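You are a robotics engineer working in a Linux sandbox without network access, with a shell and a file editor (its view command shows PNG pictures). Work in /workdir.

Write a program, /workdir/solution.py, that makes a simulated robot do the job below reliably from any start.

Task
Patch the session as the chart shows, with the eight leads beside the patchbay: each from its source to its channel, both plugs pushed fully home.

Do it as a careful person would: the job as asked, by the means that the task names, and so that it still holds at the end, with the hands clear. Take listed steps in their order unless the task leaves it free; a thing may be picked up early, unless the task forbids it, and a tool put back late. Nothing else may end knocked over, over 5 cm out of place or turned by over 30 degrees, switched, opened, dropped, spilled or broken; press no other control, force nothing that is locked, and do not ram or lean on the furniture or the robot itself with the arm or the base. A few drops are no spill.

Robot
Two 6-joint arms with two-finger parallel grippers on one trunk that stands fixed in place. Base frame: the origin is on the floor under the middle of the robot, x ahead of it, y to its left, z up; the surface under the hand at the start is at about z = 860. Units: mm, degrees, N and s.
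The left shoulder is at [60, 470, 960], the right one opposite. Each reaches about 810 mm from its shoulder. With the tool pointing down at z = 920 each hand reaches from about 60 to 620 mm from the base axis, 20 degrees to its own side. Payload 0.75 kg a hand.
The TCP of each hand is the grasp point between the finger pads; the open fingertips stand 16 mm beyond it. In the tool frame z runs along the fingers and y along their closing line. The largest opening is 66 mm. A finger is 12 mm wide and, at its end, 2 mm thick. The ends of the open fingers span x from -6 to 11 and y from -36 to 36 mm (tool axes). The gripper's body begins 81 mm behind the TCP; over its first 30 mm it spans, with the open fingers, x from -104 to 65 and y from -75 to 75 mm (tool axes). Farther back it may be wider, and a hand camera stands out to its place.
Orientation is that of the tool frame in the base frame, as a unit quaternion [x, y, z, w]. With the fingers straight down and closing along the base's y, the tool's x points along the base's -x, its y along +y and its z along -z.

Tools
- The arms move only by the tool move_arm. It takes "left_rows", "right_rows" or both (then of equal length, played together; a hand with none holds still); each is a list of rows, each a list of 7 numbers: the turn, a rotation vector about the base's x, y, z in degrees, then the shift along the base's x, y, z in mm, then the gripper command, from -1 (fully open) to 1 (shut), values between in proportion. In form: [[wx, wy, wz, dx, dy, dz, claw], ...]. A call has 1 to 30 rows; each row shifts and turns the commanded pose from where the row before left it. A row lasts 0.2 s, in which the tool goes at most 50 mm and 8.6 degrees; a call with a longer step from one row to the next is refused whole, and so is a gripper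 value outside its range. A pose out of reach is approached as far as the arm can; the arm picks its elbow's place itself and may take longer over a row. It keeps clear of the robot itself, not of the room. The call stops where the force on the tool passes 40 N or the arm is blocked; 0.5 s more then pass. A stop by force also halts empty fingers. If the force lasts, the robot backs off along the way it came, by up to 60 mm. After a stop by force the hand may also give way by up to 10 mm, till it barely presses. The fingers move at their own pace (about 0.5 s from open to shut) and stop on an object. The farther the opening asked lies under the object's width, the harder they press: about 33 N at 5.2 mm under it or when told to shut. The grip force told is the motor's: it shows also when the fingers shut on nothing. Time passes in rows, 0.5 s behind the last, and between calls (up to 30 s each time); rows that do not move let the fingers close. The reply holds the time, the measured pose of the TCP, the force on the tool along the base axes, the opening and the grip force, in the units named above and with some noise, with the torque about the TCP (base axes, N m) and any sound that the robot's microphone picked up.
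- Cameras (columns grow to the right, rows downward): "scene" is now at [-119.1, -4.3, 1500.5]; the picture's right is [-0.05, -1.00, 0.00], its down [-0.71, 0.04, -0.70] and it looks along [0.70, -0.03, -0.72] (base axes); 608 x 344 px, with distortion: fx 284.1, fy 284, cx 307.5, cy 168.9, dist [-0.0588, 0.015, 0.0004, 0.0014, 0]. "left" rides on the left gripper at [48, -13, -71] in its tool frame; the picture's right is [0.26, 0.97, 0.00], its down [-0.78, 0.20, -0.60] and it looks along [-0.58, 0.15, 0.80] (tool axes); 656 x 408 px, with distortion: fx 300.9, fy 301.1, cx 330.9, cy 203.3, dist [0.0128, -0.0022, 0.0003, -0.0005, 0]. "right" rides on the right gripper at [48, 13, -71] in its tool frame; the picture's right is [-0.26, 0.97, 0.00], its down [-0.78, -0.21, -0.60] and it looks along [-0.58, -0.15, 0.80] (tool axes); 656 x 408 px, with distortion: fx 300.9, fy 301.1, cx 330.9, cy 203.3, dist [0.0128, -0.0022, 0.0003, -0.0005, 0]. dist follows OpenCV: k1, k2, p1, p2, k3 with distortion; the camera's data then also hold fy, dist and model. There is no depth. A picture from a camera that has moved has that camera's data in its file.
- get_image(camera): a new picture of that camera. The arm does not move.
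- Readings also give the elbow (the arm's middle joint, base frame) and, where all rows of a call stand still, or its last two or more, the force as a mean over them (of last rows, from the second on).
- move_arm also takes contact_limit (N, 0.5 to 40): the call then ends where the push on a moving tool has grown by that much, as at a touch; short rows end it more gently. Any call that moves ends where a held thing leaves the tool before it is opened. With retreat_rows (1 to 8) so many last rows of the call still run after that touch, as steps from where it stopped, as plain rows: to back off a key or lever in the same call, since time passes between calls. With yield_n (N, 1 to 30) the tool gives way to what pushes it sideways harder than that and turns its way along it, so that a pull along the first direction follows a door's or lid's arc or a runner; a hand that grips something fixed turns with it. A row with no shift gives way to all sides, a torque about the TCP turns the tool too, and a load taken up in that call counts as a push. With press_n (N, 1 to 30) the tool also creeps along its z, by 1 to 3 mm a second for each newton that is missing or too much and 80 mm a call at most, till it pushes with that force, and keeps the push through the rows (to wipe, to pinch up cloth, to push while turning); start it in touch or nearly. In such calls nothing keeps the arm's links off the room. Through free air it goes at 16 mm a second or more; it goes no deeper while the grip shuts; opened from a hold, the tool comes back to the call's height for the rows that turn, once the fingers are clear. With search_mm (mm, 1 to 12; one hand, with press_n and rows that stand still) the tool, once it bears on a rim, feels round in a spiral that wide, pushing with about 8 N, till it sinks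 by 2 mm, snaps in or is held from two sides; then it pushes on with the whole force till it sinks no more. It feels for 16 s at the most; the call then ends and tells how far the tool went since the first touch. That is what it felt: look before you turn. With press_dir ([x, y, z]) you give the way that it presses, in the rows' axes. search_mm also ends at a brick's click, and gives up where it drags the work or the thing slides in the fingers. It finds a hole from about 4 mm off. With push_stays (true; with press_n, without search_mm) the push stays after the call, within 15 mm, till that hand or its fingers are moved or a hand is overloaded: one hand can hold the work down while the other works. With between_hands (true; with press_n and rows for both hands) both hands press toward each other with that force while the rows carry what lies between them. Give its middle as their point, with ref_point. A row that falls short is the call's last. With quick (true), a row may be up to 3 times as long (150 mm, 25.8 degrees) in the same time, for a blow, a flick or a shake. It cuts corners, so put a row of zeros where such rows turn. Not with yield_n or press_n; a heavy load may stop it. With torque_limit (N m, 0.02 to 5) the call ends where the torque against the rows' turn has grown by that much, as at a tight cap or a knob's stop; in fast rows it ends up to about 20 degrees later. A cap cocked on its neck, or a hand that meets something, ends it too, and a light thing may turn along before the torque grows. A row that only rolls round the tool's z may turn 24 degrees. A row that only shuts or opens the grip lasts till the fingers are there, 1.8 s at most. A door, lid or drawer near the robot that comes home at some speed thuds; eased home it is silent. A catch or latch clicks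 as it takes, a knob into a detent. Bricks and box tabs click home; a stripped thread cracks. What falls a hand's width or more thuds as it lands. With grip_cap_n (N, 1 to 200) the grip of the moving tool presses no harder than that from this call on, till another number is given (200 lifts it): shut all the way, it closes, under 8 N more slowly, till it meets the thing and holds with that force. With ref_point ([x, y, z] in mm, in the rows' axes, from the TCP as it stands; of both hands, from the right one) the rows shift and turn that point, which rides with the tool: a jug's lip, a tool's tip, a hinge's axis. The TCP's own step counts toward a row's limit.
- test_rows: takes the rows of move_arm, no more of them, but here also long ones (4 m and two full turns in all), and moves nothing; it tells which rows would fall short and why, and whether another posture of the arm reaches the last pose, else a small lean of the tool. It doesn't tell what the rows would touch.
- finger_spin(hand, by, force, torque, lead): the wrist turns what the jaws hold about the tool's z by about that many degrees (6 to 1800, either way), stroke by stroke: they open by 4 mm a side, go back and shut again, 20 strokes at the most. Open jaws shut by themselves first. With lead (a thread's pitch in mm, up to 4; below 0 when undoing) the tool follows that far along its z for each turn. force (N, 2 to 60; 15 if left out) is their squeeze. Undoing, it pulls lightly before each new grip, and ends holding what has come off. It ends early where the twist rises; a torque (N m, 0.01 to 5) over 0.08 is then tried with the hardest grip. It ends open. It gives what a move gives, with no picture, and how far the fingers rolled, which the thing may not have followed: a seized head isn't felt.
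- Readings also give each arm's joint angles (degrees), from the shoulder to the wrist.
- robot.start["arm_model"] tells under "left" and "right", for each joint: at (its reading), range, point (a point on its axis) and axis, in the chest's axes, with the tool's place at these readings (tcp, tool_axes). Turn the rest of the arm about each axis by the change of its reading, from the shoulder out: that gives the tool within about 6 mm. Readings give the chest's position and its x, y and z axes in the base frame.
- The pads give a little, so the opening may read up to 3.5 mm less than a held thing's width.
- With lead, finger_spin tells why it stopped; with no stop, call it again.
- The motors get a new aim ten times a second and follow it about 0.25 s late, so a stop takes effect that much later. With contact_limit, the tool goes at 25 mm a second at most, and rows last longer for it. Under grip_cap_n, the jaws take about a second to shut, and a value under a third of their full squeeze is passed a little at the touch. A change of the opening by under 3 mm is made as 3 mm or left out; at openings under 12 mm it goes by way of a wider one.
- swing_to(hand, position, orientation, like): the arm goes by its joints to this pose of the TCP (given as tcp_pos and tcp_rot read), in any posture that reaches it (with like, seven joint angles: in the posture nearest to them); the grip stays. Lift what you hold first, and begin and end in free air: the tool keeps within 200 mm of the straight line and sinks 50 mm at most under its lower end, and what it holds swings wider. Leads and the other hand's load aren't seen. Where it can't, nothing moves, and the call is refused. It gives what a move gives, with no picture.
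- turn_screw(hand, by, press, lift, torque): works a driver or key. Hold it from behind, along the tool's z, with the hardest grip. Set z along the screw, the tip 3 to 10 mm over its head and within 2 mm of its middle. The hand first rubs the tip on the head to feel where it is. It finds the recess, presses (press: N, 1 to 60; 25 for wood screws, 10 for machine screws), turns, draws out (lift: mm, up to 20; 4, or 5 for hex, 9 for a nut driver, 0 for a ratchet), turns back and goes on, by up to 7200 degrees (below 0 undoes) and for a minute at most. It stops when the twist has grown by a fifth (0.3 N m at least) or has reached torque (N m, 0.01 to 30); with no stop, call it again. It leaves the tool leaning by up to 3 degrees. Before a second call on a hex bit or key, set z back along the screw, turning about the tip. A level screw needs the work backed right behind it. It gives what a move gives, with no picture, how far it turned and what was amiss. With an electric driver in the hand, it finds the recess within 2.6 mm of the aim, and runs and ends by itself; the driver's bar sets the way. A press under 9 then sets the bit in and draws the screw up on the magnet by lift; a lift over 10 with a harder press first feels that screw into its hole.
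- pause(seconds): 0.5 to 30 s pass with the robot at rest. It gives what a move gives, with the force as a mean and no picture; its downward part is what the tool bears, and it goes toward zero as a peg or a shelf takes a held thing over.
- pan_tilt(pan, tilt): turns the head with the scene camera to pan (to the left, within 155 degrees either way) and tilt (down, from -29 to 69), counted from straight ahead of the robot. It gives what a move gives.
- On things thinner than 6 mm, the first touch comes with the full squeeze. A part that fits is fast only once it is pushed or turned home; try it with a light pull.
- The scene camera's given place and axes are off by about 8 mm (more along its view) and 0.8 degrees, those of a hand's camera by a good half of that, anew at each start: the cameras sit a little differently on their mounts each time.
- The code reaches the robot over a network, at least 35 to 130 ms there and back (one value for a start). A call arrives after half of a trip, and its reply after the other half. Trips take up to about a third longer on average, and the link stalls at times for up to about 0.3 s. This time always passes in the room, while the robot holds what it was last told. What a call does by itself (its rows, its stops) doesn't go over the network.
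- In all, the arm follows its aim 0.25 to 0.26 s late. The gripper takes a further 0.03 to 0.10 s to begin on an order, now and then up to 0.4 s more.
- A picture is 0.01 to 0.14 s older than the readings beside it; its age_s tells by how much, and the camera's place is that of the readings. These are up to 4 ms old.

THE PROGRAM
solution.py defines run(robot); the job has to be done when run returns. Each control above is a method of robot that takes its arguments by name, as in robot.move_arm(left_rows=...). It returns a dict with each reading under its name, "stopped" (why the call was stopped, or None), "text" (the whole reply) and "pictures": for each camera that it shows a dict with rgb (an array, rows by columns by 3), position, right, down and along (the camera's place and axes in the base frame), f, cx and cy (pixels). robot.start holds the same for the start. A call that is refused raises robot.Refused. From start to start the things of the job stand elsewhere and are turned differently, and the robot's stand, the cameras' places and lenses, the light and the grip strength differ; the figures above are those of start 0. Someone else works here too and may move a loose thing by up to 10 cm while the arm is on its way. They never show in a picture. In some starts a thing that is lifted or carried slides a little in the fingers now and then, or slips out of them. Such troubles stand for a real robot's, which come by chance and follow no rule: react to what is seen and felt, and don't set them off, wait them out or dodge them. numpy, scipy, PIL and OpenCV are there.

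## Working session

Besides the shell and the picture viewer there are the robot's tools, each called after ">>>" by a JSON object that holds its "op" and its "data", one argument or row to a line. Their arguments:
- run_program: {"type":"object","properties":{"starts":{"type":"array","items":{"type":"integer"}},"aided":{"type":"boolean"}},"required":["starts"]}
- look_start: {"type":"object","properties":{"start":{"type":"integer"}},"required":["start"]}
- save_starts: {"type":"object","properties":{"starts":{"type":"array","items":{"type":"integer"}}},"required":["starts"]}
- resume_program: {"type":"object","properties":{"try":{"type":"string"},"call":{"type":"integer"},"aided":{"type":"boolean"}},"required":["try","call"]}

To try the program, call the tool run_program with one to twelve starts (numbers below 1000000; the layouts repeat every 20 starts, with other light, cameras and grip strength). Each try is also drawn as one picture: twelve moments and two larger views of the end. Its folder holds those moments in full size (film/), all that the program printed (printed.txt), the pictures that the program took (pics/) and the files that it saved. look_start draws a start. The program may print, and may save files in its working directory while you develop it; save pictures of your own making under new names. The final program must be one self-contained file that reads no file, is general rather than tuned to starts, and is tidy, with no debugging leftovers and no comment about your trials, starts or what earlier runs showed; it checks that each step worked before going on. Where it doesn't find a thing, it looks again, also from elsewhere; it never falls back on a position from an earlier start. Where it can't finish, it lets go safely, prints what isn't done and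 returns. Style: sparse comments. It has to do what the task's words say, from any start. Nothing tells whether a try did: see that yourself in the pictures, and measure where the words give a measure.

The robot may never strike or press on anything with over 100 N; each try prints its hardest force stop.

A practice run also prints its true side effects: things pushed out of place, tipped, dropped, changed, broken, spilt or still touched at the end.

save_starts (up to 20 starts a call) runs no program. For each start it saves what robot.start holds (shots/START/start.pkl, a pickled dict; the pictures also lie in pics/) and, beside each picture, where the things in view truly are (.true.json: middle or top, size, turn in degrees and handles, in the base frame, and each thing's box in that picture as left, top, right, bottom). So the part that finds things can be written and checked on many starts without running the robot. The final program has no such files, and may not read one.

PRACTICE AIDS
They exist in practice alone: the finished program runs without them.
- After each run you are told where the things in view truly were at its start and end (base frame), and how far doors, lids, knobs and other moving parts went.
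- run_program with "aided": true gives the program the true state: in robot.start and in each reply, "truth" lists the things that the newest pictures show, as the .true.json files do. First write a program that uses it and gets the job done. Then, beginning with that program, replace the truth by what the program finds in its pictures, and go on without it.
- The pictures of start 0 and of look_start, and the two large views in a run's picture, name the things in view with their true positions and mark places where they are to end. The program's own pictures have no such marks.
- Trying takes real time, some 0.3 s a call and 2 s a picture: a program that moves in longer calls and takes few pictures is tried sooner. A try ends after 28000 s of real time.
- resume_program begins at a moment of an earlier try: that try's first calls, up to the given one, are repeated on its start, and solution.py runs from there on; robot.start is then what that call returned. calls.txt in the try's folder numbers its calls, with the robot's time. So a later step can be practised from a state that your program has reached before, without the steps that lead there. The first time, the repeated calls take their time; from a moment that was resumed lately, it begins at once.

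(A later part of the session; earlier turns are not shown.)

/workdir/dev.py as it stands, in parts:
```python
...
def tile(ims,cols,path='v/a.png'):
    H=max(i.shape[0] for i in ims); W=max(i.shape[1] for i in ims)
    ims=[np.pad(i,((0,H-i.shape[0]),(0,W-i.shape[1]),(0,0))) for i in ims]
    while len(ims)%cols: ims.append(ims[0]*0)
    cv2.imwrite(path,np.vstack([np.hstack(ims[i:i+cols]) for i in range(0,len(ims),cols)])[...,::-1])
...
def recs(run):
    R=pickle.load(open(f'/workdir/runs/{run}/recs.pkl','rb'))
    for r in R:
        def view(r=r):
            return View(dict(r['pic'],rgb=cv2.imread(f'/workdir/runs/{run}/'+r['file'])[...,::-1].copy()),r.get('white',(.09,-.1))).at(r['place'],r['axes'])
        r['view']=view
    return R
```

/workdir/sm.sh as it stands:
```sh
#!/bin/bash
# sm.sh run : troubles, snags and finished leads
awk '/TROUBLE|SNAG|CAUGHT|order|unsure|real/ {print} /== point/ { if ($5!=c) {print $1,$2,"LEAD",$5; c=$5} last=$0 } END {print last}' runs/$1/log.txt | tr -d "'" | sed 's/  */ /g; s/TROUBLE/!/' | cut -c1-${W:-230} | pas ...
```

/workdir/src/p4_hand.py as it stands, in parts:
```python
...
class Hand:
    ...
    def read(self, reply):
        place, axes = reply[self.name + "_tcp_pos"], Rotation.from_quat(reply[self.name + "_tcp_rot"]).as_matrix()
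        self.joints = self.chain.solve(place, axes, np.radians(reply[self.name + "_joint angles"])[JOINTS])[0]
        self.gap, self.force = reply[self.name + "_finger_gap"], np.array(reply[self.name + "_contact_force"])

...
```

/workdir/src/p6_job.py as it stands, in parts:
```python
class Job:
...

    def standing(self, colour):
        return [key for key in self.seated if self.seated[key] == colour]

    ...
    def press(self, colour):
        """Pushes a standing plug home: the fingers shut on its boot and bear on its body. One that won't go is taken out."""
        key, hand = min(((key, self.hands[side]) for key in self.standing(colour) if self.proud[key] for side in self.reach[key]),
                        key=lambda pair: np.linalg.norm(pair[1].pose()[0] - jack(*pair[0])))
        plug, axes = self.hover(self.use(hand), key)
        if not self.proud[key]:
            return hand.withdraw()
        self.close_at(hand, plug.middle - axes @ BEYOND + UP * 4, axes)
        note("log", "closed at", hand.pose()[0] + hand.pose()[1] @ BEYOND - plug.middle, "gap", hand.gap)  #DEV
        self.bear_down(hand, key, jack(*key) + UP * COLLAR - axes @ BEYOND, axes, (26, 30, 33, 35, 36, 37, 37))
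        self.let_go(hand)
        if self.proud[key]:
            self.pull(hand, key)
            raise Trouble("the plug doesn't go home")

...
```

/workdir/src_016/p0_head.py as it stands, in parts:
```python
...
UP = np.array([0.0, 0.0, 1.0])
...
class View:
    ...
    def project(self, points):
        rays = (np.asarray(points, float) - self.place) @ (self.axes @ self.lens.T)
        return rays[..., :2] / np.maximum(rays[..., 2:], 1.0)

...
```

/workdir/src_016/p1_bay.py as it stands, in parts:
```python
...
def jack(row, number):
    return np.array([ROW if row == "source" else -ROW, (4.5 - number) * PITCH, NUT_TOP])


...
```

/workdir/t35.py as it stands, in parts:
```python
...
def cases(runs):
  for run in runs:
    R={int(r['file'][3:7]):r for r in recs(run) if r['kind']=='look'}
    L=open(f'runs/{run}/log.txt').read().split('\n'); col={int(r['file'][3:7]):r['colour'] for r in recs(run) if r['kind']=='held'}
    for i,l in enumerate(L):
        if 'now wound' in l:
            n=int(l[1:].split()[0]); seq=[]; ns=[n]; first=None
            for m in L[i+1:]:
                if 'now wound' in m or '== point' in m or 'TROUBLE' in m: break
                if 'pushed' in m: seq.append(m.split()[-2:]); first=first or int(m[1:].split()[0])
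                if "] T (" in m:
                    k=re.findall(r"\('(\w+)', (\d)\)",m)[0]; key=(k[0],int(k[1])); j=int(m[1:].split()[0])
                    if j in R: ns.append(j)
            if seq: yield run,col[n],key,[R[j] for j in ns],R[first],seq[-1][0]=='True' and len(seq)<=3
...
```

View /workdir/v/a.png

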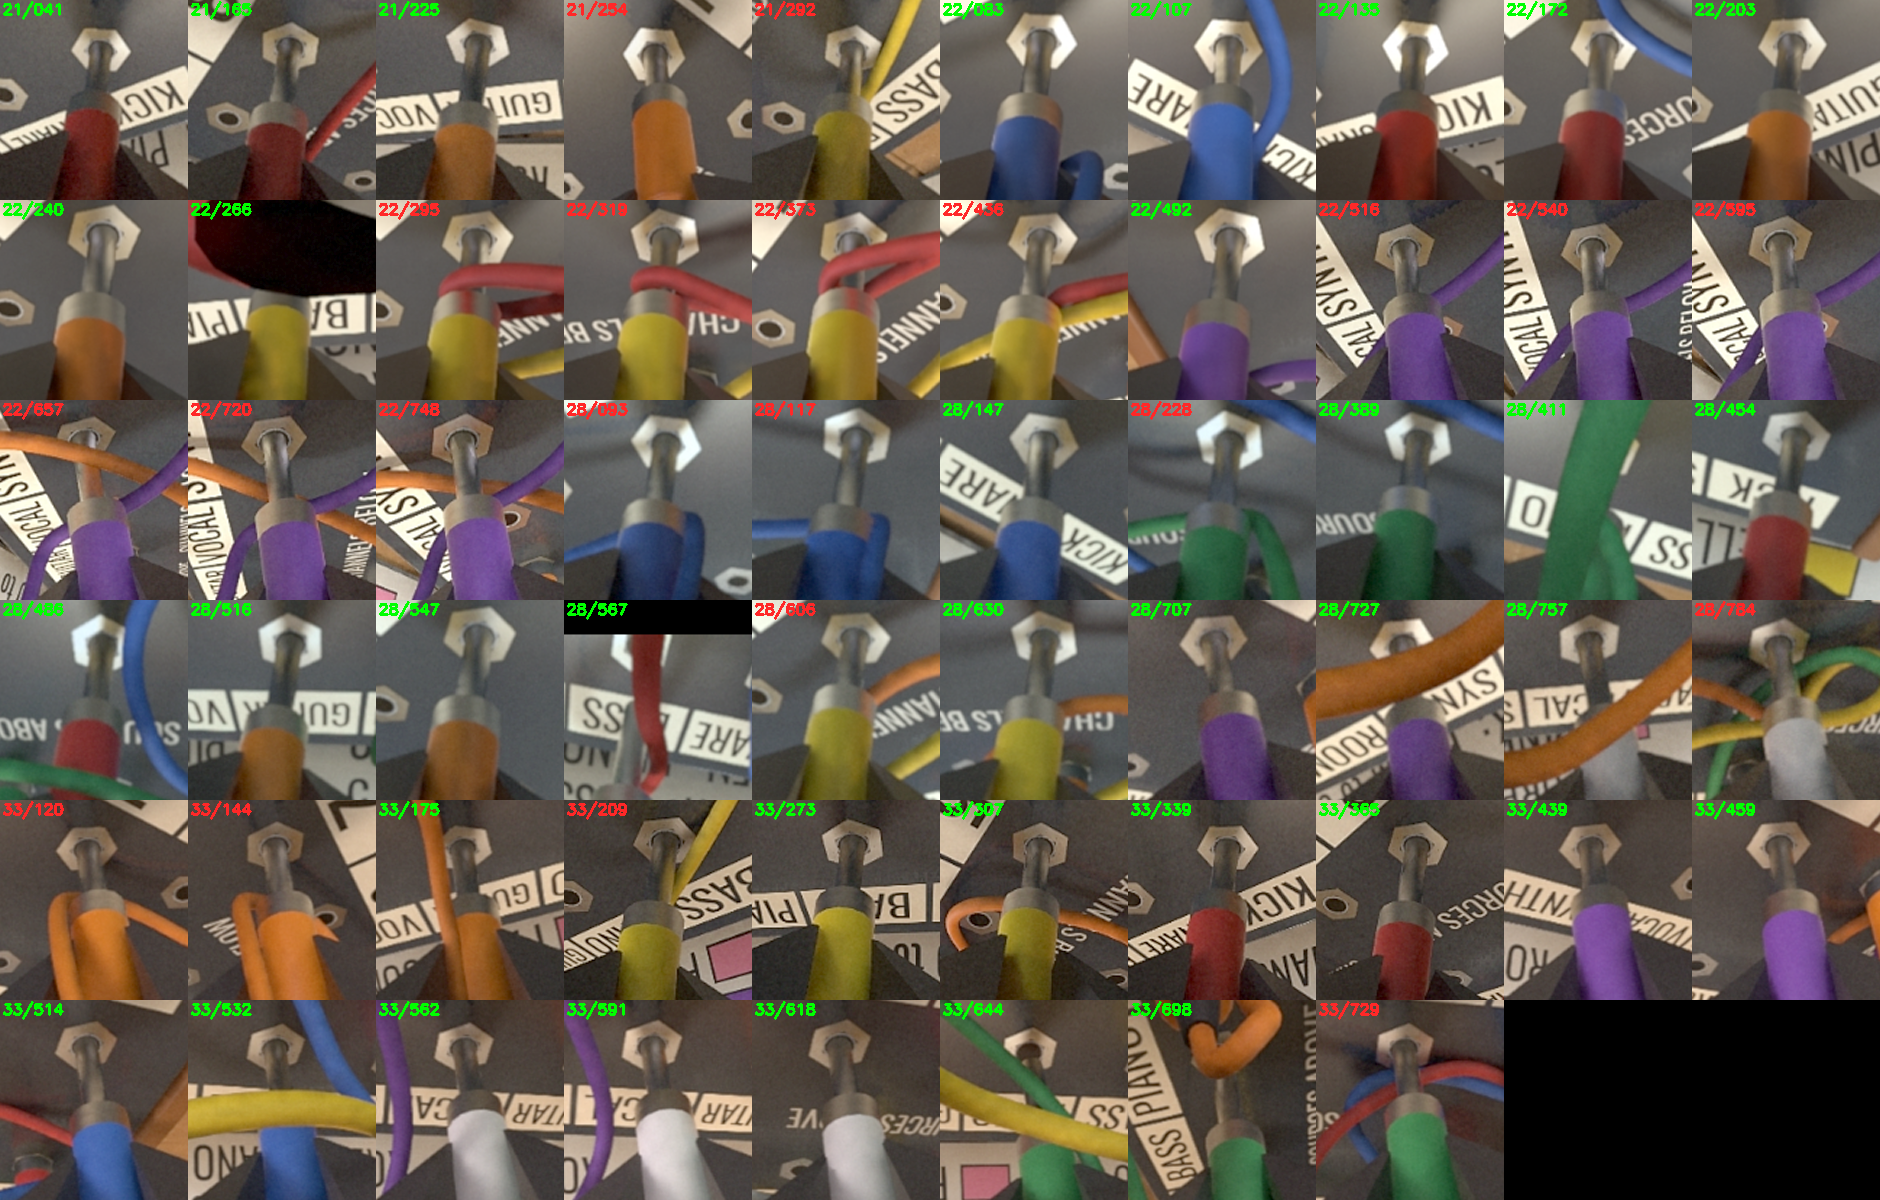

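```bash
cd /workdir; for s in 10 13 2 5; do W=100 ./sm.sh 016_start$s | sed 's/\[\([0-9]*\) [0-9]*\]/\1/g' | cut -c1-900; done; cat > t36.py <<'E'
exec(open('dev.py').read())
import re
ims=[]
for run in sys.argv[1:]:
    S=[r for r in recs(run) if r['kind']=='standing']; L=open(f'runs/{run}/log.txt').read().split('\n')
    for i,l in enumerate(L):
        if 'closed at' in l:
            n=int(l[1:].split()[0]); r=[r for r in S if int(r['file'][3:7])<n][-1]; ok=False
            for m in L[i+1:]:
                if '== point' in m or 'TROUBLE' in m: break
                ok|='snap' in m
            v=r['view'](); u=np.round(v.project(jack(*r['key'])+UP*20)); off=u-np.array([65,65]); k=1.45
            im=cv2.warpAffine(v.rgb,np.array([[k,0,-off[0]*k],[0,k,-off[1]*k]]),(188,200),flags=cv2.INTER_CUBIC)
            im=(255*(im/255.)**.7).astype(np.uint8); cv2.putText(im,f"{run[-2:]}/{r['file'][3:7]}",(2,14),0,.5,(0,255,0) if ok else (255,40,40),2); ims.append(im)
tile(ims,10)
E
python3 t36.py 016_start{10,13,5}
```

```text
21 order (blue, red, white, green, orange, pink, yellow, purple) {1: s1s2s3s4s5s6s7c1c2c3c4c5c6 21 LEAD start 31 LEAD blue 146 ! the plug doesnt go home 187 LEAD red 280 ! the plug doesnt go home 307 ! the plug doesnt go home 340 LEAD white 423 LEAD green 522 ! the plug doesnt go home 549 ! the plug doesnt go home 597 SNAG 0 600 SNAG 45 604 ! the plug doesnt go home 632 ! the plug doesnt go home 659 LEAD orange 730 ! the plug doesnt go home 750 SNAG 0 777 LEAD pink 867 LEAD yellow 960 ! the plug doesnt go home 981 LEAD purple 1010 SNAG 0 1013 SNAG 45 1013 SNAG -45 1027 ! the arm was stopped 1030 SNAG 0 1030 SNAG 45 1038 ! a plug is not where it was 1040 SNAG 0 1040 SNAG 45 1043 SNAG -45 1043 SNAG 60  self.patch_all(order) 1070 real 10248.99 1064 == point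 purple {c1: bl0, s2: bl0, s1: re0, c3: re0, s6: wh0, c4: wh0, s4: gr0, c2: gr0,
21 order (orange, yellow, red, purple, blue, white, green, pink) {1: s1s2s3s4c1c2c3c4c5, -1: s1 21 LEAD start 29 LEAD orange 82 ! the arm was stopped 166 LEAD yellow 243 ! the plug doesnt go home 259 SNAG 0 304 SNAG 0 307 SNAG 45 307 SNAG -45 311 ! the plug doesnt go home 358 SNAG 0 358 SNAG 45 361 SNAG -45 361 SNAG 60 365 ! the plug doesnt go home 394 LEAD red 433 ! the plug cant be seen in the fingers 484 SNAG 0 529 ! no plug of the lead can be gripped 530 LEAD purple 532 ! no plug of the lead can be gripped 533 ! no plug of the lead can be gripped 534 ! no plug of the lead can be gripped 535 ! no plug of the lead can be gripped 536 ! no plug of the lead can be gripped 537 ! no plug of the lead can be gripped  self.patch_all(order)  note("log", "!", trouble) #DEV 537 real 4506.1 537 == point purple {c7: or0, s5: or0, s3: ye0, c5: ye0, s1: re0, c3: re0}
21 order (blue, red, white, green, orange, pink, yellow, purple) {1: s1s2s3s4s5s6s7s8c1c2c3c4c5 21 LEAD start 29 LEAD blue 60 ! the arm was stopped 121 ! the plug doesnt enter 178 SNAG 0 181 SNAG 45 191 ! a plug is not where it was 197 ! a plug is not where it was 203 ! a plug is not where it was 209 ! a plug is not where it was 215 ! a plug is not where it was 221 ! a plug is not where it was 227 ! a plug is not where it was 233 ! a plug is not where it was 245 ! the fingers missed the plug 248 LEAD red 255 ! the fingers missed the plug  self.patch_all(order)  note("log", "!", trouble) #DEV 255 real 1722.0 248 == point red {c6: bl12}
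21 order (red, orange, yellow, purple, blue, white, green, pink) {1: s1s2s3c1c2c3c4, -1: s1s2s3 21 LEAD start 29 LEAD red 94 SNAG 0 97 SNAG 45 125 LEAD orange 173 SNAG 0 264 ! the plug doesnt go home 295 LEAD yellow 408 ! a plug is not where it was 410 LEAD purple 465 SNAG 0 468 SNAG 45 468 SNAG -45 470 SNAG 60 470 SNAG -60 473 ! the arm was stopped 568 LEAD blue 665 LEAD white 701 ! the plug cant be seen in the fingers 806 LEAD green 887 LEAD pink 960 ! the plug doesnt go home 987 ! the plug doesnt go home 1014 ! the plug doesnt go home  self.patch_all(order) 1023 real 9800.36 1015 == point pink {s1: re0, c3: re0, c7: or0, s5: or0, s3: ye0, c5: ye0, s7: pu0, c8: pu0, c
```

View /workdir/v/a.png

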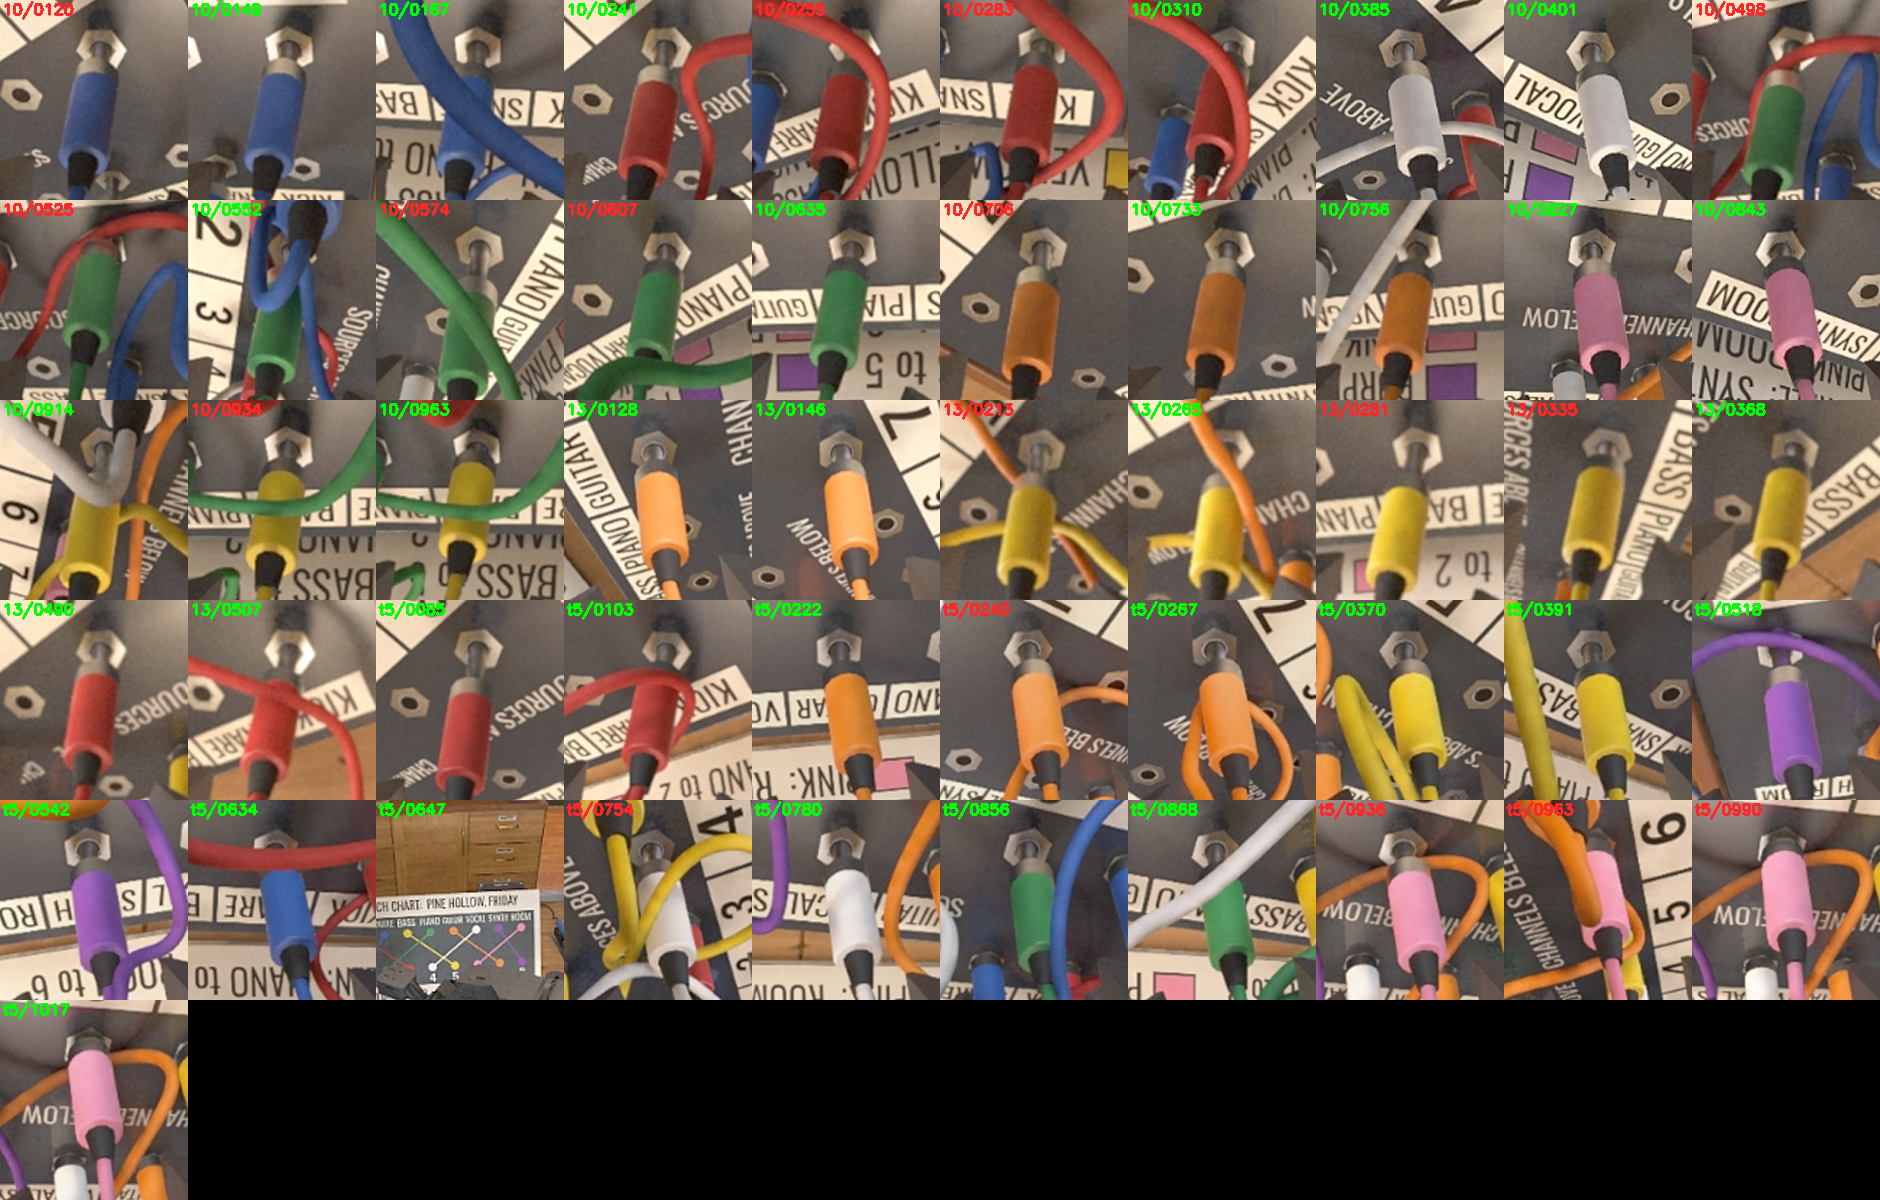

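```bash
cd /workdir; ls; wc -l src/*.py; cat mk.py; cat e.py; cat sub.py
```

```text
bays.pkl
col.pkl
crop.py
d_tail.py
dev.py
e.py
geo.py
kin.py
lg.sh
mg.py
mk.py
mock.py
mont.py
pics
reg.pkl
runs
sh.py
shots
sm.sh
solution.py
src
src_014
src_016
src_old
start0
sub.py
t1.py
t10.py
t11.py
t12.py
t13.py
t14.py
t15.py
t16.py
t17.py
t18.py
t19.py
t2.py
t20.py
t21.py
t22.py
t23.py
t24.py
t25.py
t26.py
t27.py
t28.py
t29.py
t3.py
t30.py
t31.py
t32.py
t33.py
t34.py
t35.py
t36.py
t4.py
t5.py
t6.py
t7.py
t8.py
t9.py
tr.py
v
vw.sh
xlib.py
   92 src/p0_head.py
  117 src/p1_bay.py
   58 src/p2_kin.py
  245 src/p3_see.py
  249 src/p4_hand.py
  123 src/p5_job.py
  637 src/p6_job.py
 1521 total
import sys, glob
# mk.py [tail files]: with tails a development build, without the clean one
src=''.join(open(f).read() for f in sorted(glob.glob('/workdir/src/p*.py')))
if len(sys.argv)>1: src+=''.join('\n'+open(f).read() for f in ['/workdir/d_tail.py']+sys.argv[1:] if f!='dev')
else: src=''.join(l for l in src.splitlines(True) if '#DEV' not in l)
open('/workdir/solution.py','w').write(src); compile(src,'solution.py','exec')
def exp(job):
    Dev.most=10; Dev.until=1050
    job.work()
    for hand in job.hands.values(): job.rest(hand)
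    job.scene(); print([c for c in CHART if not job.done(c)], Dev.troubles)
def run(robot): dev_run(robot,exp)
def sub(p,*pairs):
    s=open(p).read()
    for a,b in pairs:
        assert s.count(a)==1,(p,a,s.count(a)); s=s.replace(a,b)
    open(p,'w').write(s)
def method(p,name,new,indent='    '):
    import re
    s=open(p).read(); m=re.search(r'^'+indent+r'def '+name+r'\(.*?(?=^\n*(?:'+indent+r'def |def |class |[A-Z#])|\Z)',s,re.S|re.M); assert m,name
    open(p,'w').write(s[:m.start()]+new.strip('\n')+'\n'+s[m.end():])
```

```bash
cd /workdir; cat src/p0_head.py src/p1_bay.py src/p2_kin.py
```

```text
"""Patches eight leads into a desk patchbay as its chart shows."""
from collections import namedtuple
from contextlib import suppress
from copy import copy
from functools import lru_cache
from itertools import product

import cv2
import numpy as np
from scipy.optimize import least_squares
from scipy.spatial.transform import Rotation

UP = np.array([0.0, 0.0, 1.0])


def unit(v):
    return np.asarray(v, float) / np.linalg.norm(v, axis=-1, keepdims=True)


def turn(vector):
    return Rotation.from_rotvec(vector).as_matrix()


def turn_of(matrix):
    return Rotation.from_matrix(matrix).as_rotvec()


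def about_z(degrees):
    return turn(UP * np.radians(degrees))


def heading(v):
    return float(np.degrees(np.arctan2(v[1], v[0])))


def wrap(degrees):
    return (degrees + 180.0) % 360.0 - 180.0


class View:
    """A picture, freed of distortion, with the place and axes of its camera in some frame."""

    def __init__(self, picture, white=(0.0, 0.0)):
        self.picture = picture  #DEV
        self.lens = np.array([[picture["f"], 0, picture["cx"]], [0, picture.get("fy", picture["f"]), picture["cy"]], [0, 0, 1]])
        self.size = picture["rgb"].shape[1::-1]
        maps = cv2.initUndistortRectifyMap(self.lens, np.array(picture.get("dist", np.zeros(5)), float), None,
                                           self.lens, self.size, cv2.CV_32FC1)
        self.rgb = cv2.remap(picture["rgb"], *maps, cv2.INTER_CUBIC, borderMode=cv2.BORDER_REPLICATE)
        self.logs = np.log(cv2.GaussianBlur(self.rgb.astype(np.float32), (0, 0), 0.6) + 8)
        self.chroma = self.logs[..., [0, 2]] - self.logs[..., [1]] - np.float32(white)
        self.place = np.array(picture["position"], float)
        self.axes = Rotation.from_matrix(np.array([picture["right"], picture["down"], picture["along"]], float).T).as_matrix()

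    def at(self, place, axes):
        view = copy(self)
        view.place, view.axes = place, axes
        return view

    def within(self, origin, axes):
        return self.at(axes.T @ (self.place - origin), axes.T @ self.axes)

    def project(self, points):
        rays = (np.asarray(points, float) - self.place) @ (self.axes @ self.lens.T)
        return rays[..., :2] / np.maximum(rays[..., 2:], 1.0)

    def ray(self, pixel):
        return unit(self.axes @ np.linalg.solve(self.lens, [*pixel, 1.0]))

    def shows(self, pixels, margin=1):
        return np.all((pixels >= margin) & (pixels <= np.array(self.size) - 1 - margin), -1)

    def sample(self, image, points):
        """Values of the image at a 2-D array of points; zero where they are out of view."""
        return cv2.remap(image, self.project(points).astype(np.float32), None, cv2.INTER_LINEAR)


def grid(origin, first, second, half_first, half_second, step):
    a = np.arange(-round(half_first / step), round(half_first / step) + 1) * step
    b = np.arange(-round(half_second / step), round(half_second / step) + 1) * step
    return np.asarray(origin, float) + a[:, None, None] * np.asarray(first) + b[None, :, None] * np.asarray(second)


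def peak(score):
    """Row and column of the highest value, to a fraction of a cell."""
    i, j = np.unravel_index(np.argmax(score), score.shape)
    place = [float(i), float(j)]
    for axis, (line, k) in enumerate(((score[:, j], i), (score[i], j))):
        if 0 < k < len(line) - 1:
            place[axis] += 0.5 * (line[k - 1] - line[k + 1]) / min(line[k - 1] - 2 * line[k] + line[k + 1], -1e-6)
    return np.array(place), float(score[i, j])


# The patchbay, in its own frame: origin amid the jacks on the panel, x to the back, y to the left.
PITCH, ROW, BAY_HALF, BAY_HEIGHT = 38.0, 30.0, np.array([70.0, 175.0]), 50.0
LABEL_ROWS, LABEL_HALF, NUT_TOP = ((45.85, 63.15), (-64.55, -44.75)), 18.0, 0.3
EX, EY = np.array([1.0, 0.0, 0.0]), np.array([0.0, 1.0, 0.0])


def jack(row, number):
    return np.array([ROW if row == "source" else -ROW, (4.5 - number) * PITCH, NUT_TOP])


def panel_drawing(points, soft):
    """Brightness of the panel at these points, with edges blurred over `soft` mm."""
    x, y = points[..., 0], points[..., 1]

    def inside(depth):
        return np.clip(0.5 + depth / soft, 0, 1)

    across = (y + 4 * PITCH) % PITCH - PITCH / 2
    in_row = inside(4 * PITCH - np.abs(y))
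    label = sum(inside(x - low) * inside(high - x) for low, high in LABEL_ROWS) * inside(LABEL_HALF - np.abs(across))
    along = np.abs(x) - ROW
    hexagon = np.maximum(np.abs(across), 0.5 * np.abs(across) + 0.866 * np.abs(along))
    nut = inside(7.0 - hexagon) * inside(np.hypot(along, across) - 3.8)
    return ((label + 0.6 * nut) * in_row).astype(np.float32)


def panel_marks():
    """Points of the panel that can be matched, each with the half size of its patch."""
    marks = [(jack(row, n), 9.5, 9.5) for row in ("source", "channel") for n in range(1, 9)]
    for low, high in LABEL_ROWS:
        for k in range(-4, 5):
            marks += [(np.array([x, k * PITCH, 0.0]), 4.0, 5.0) for x in (low, high)]
    return marks


def find_bay(view, middle=(380.0, 0.0, 910.0), yaws=range(-20, 21, 2), reach=(231, 375)):
    """Origin and heading of the patchbay in a distant view, with the quality of the match."""
    step, best = 3.0, (None, 0.0, -1.0)
    drawing = panel_drawing(grid([0, 0, 0], EX, EY, 69, 165, step), 6.0)
    for yaw in yaws:
        axes = about_z(yaw)
        points = grid(middle, axes[:, 0], axes[:, 1], 69 + reach[0], 165 + reach[1], step)
        score = cv2.matchTemplate(view.sample(view.rgb.min(2).astype(np.float32), points), drawing, cv2.TM_CCOEFF_NORMED)
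        place, quality = peak(score)
        if quality > best[2]:
            offset = (place - (np.array(score.shape) - 1) / 2) * step
            best = (middle + axes[:, :2] @ offset, float(yaw), quality)
    return best


def match_marks(view, grey, reach, step):
    """Correlation map of each mark that the view shows, over shifts of up to `reach` mm."""
    maps = []
    for point, half_x, half_y in panel_marks():
        sight = point - view.place
        distance = np.linalg.norm(sight)
        corners = point + np.array([[a * half_x, b * half_y, 0] for a in (-1, 1) for b in (-1, 1)])
        if not view.shows(view.project(corners)).all() or -sight[2] < 0.25 * distance:
            continue
        soft = max(2 * step, 2.0 * distance / view.lens[0, 0])
        patch = panel_drawing(grid(point, EX, EY, half_x, half_y, step), soft)
        cells = (np.array(patch.shape) - 1) // 2 + round(reach / step)
        image = view.sample(grey, grid(point, EX, EY, cells[0] * step, cells[1] * step, step))
        contrast = cv2.matchTemplate(image, patch - patch.mean(), cv2.TM_CCORR) / (patch.var() * patch.size)
        maps.append((point, cv2.matchTemplate(image, patch, cv2.TM_CCOEFF_NORMED) * np.clip(contrast / 25, 0, 1)))
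    return maps


def nudged(view, nudge):
    return view.at(view.place + nudge[:3], turn(nudge[3:]) @ view.axes)


def register(view, doubt, nudge, reach):
    """Fits the nudge that puts the panel's marks on a view. Returns it, its covariance, marks found and missed."""
    grey, weight = view.rgb.astype(np.float32).mean(2), np.linalg.cholesky(np.linalg.inv(doubt)).T
    maps = match_marks(nudged(view, nudge), grey, reach, 1.0)
    if len(maps) < 3:
        return None
    votes = sum(cv2.dilate(np.clip(score, 0, 1) ** 3, np.ones((3, 3))) for _, score in maps)
    nudge = nudge - np.r_[peak(cv2.GaussianBlur(votes, (0, 0), 1.5))[0] - round(reach), 0, 0, 0, 0]
    for span, step in ((min(reach, 7.0), 0.5), (3.0, 0.5), (1.5, 0.25)):
        moved, points, pixels = nudged(view, nudge), [], []
        maps = match_marks(moved, grey, span, step)
        for point, score in maps:
            place, quality = peak(score)
            offset = place * step - span
            if quality > 0.68 and np.abs(offset).max() < span - step:
                points.append(point)
                pixels.append(moved.project(point + np.r_[offset, 0]))
        if len(points) < 3:
            return None

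        def errors(x):
            miss = (nudged(view, x).project(points) - pixels) / 0.8
            size = np.linalg.norm(miss, axis=1, keepdims=True) + 1e-9
            return np.r_[(miss * np.sqrt(4 * np.log1p(size ** 2 / 4)) / size).ravel(), weight @ x]

        fit = least_squares(errors, nudge, x_scale=np.sqrt(np.diag(doubt)), max_nfev=30)
        nudge = fit.x
    found = int((np.linalg.norm(nudged(view, nudge).project(points) - pixels, axis=1) < 2.0).sum())
    if found < 3 or np.sum((weight @ nudge) ** 2) > 16 + 2 * found:
        return None
    return nudge, np.linalg.inv(fit.jac.T @ fit.jac), found, len(maps) - found


def register_anew(view, doubt):
    """Like register, where the view may be off by more than one jack."""
    def best(fits):
        return max(filter(None, fits), key=lambda fit: fit[2] - 0.5 * fit[3], default=None)

    fit = None
    for nudge in [np.zeros(6), *np.random.default_rng(0).multivariate_normal(np.zeros(6), 1.5 * doubt, 80)]:
        fit = best([fit, register(view, doubt, nudge, 16.0)])
        if fit and fit[2] >= 25:
            return best(register(view, doubt, fit[0] + np.r_[EY * PITCH * k, 0, 0, 0], 7.0) for k in (0, -1, 1))
    return None


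JOINTS = [0, 1, 3, 4, 5, 6]


class Chain:
    """Kinematics of one arm, in the base frame."""

    def __init__(self, model, chest, chest_axes):
        frame = np.array(chest_axes, float).T
        self.zero = np.radians(np.array(model["at"])[JOINTS])
        self.limits = np.radians(np.array(model["range"])[JOINTS])
        self.points = np.array(model["point"])[JOINTS] @ frame.T + chest
        self.axes = [unit(frame @ axis) for axis in np.array(model["axis"])[JOINTS]]
        self.tcp = frame @ model["tcp"] + chest
        self.tool = Rotation.from_matrix(frame @ np.array(model["tool_axes"]).T).as_matrix()
        shoulder, elbow, _, wrist = self.points[1:5]
        self.wrist = self.tool.T @ (wrist - self.tcp)
        self.span = np.linalg.norm(elbow - shoulder) + np.linalg.norm(wrist - elbow) - 8

    def forward(self, joints):
        """Place and axes of the tool, and the Jacobian."""
        spin, shift, points, axes = np.eye(3), np.zeros(3), [], []
        for point, axis, angle in zip(self.points, self.axes, joints - self.zero):
            points.append(spin @ point + shift)
            axes.append(spin @ axis)
            step = cv2.Rodrigues(axis * angle)[0]
            shift = shift + spin @ (point - step @ point)
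            spin = spin @ step
        place = spin @ self.tcp + shift
        return place, spin @ self.tool, np.vstack([np.cross(axes, place - np.array(points)).T, np.array(axes).T])

    def solve(self, place, axes, joints):
        """Joint angles for a pose, found from the given ones on, and how far they fall short in mm."""
        scale = np.array([1, 1, 1, 200, 200, 200])
        for _ in range(40):
            now, now_axes, jacobian = self.forward(joints)
            miss = np.r_[place - now, turn_of(axes @ now_axes.T)] * scale
            if np.linalg.norm(miss) < 0.01:
                break
            jacobian = jacobian * scale[:, None]
            step = np.linalg.solve(jacobian.T @ jacobian + 25 * np.eye(6), jacobian.T @ miss)
            joints = joints + step * min(1, 0.4 / np.abs(step).max())
        return joints, float(np.linalg.norm(miss))

    def reach(self, place, axes, seed=None):
        """Joint angles for a pose, well within their ranges and with the wrist bent down, or None."""
        arm = place + axes @ self.wrist - self.points[1]
        if np.linalg.norm(arm) > self.span:
            return None
        if seed is None:
            waist = self.axes[0][2] * np.radians(heading(arm))
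            seed = np.array([waist, 0.2, 1.3, 0.0, 1.3, 0.0])
            seed[5] = turn_of(axes @ self.forward(seed)[1].T) @ self.forward(seed)[2][3:, 5]
        joints, miss = self.solve(place, axes, seed)
        joints = np.radians(wrap(np.degrees(joints)))
        inside = np.all(np.abs(joints - self.limits.mean(1)) < np.diff(self.limits).ravel() / 2 - 0.07)
        return joints if miss < 0.5 and inside and abs(joints[3]) < 2.3 else None
```

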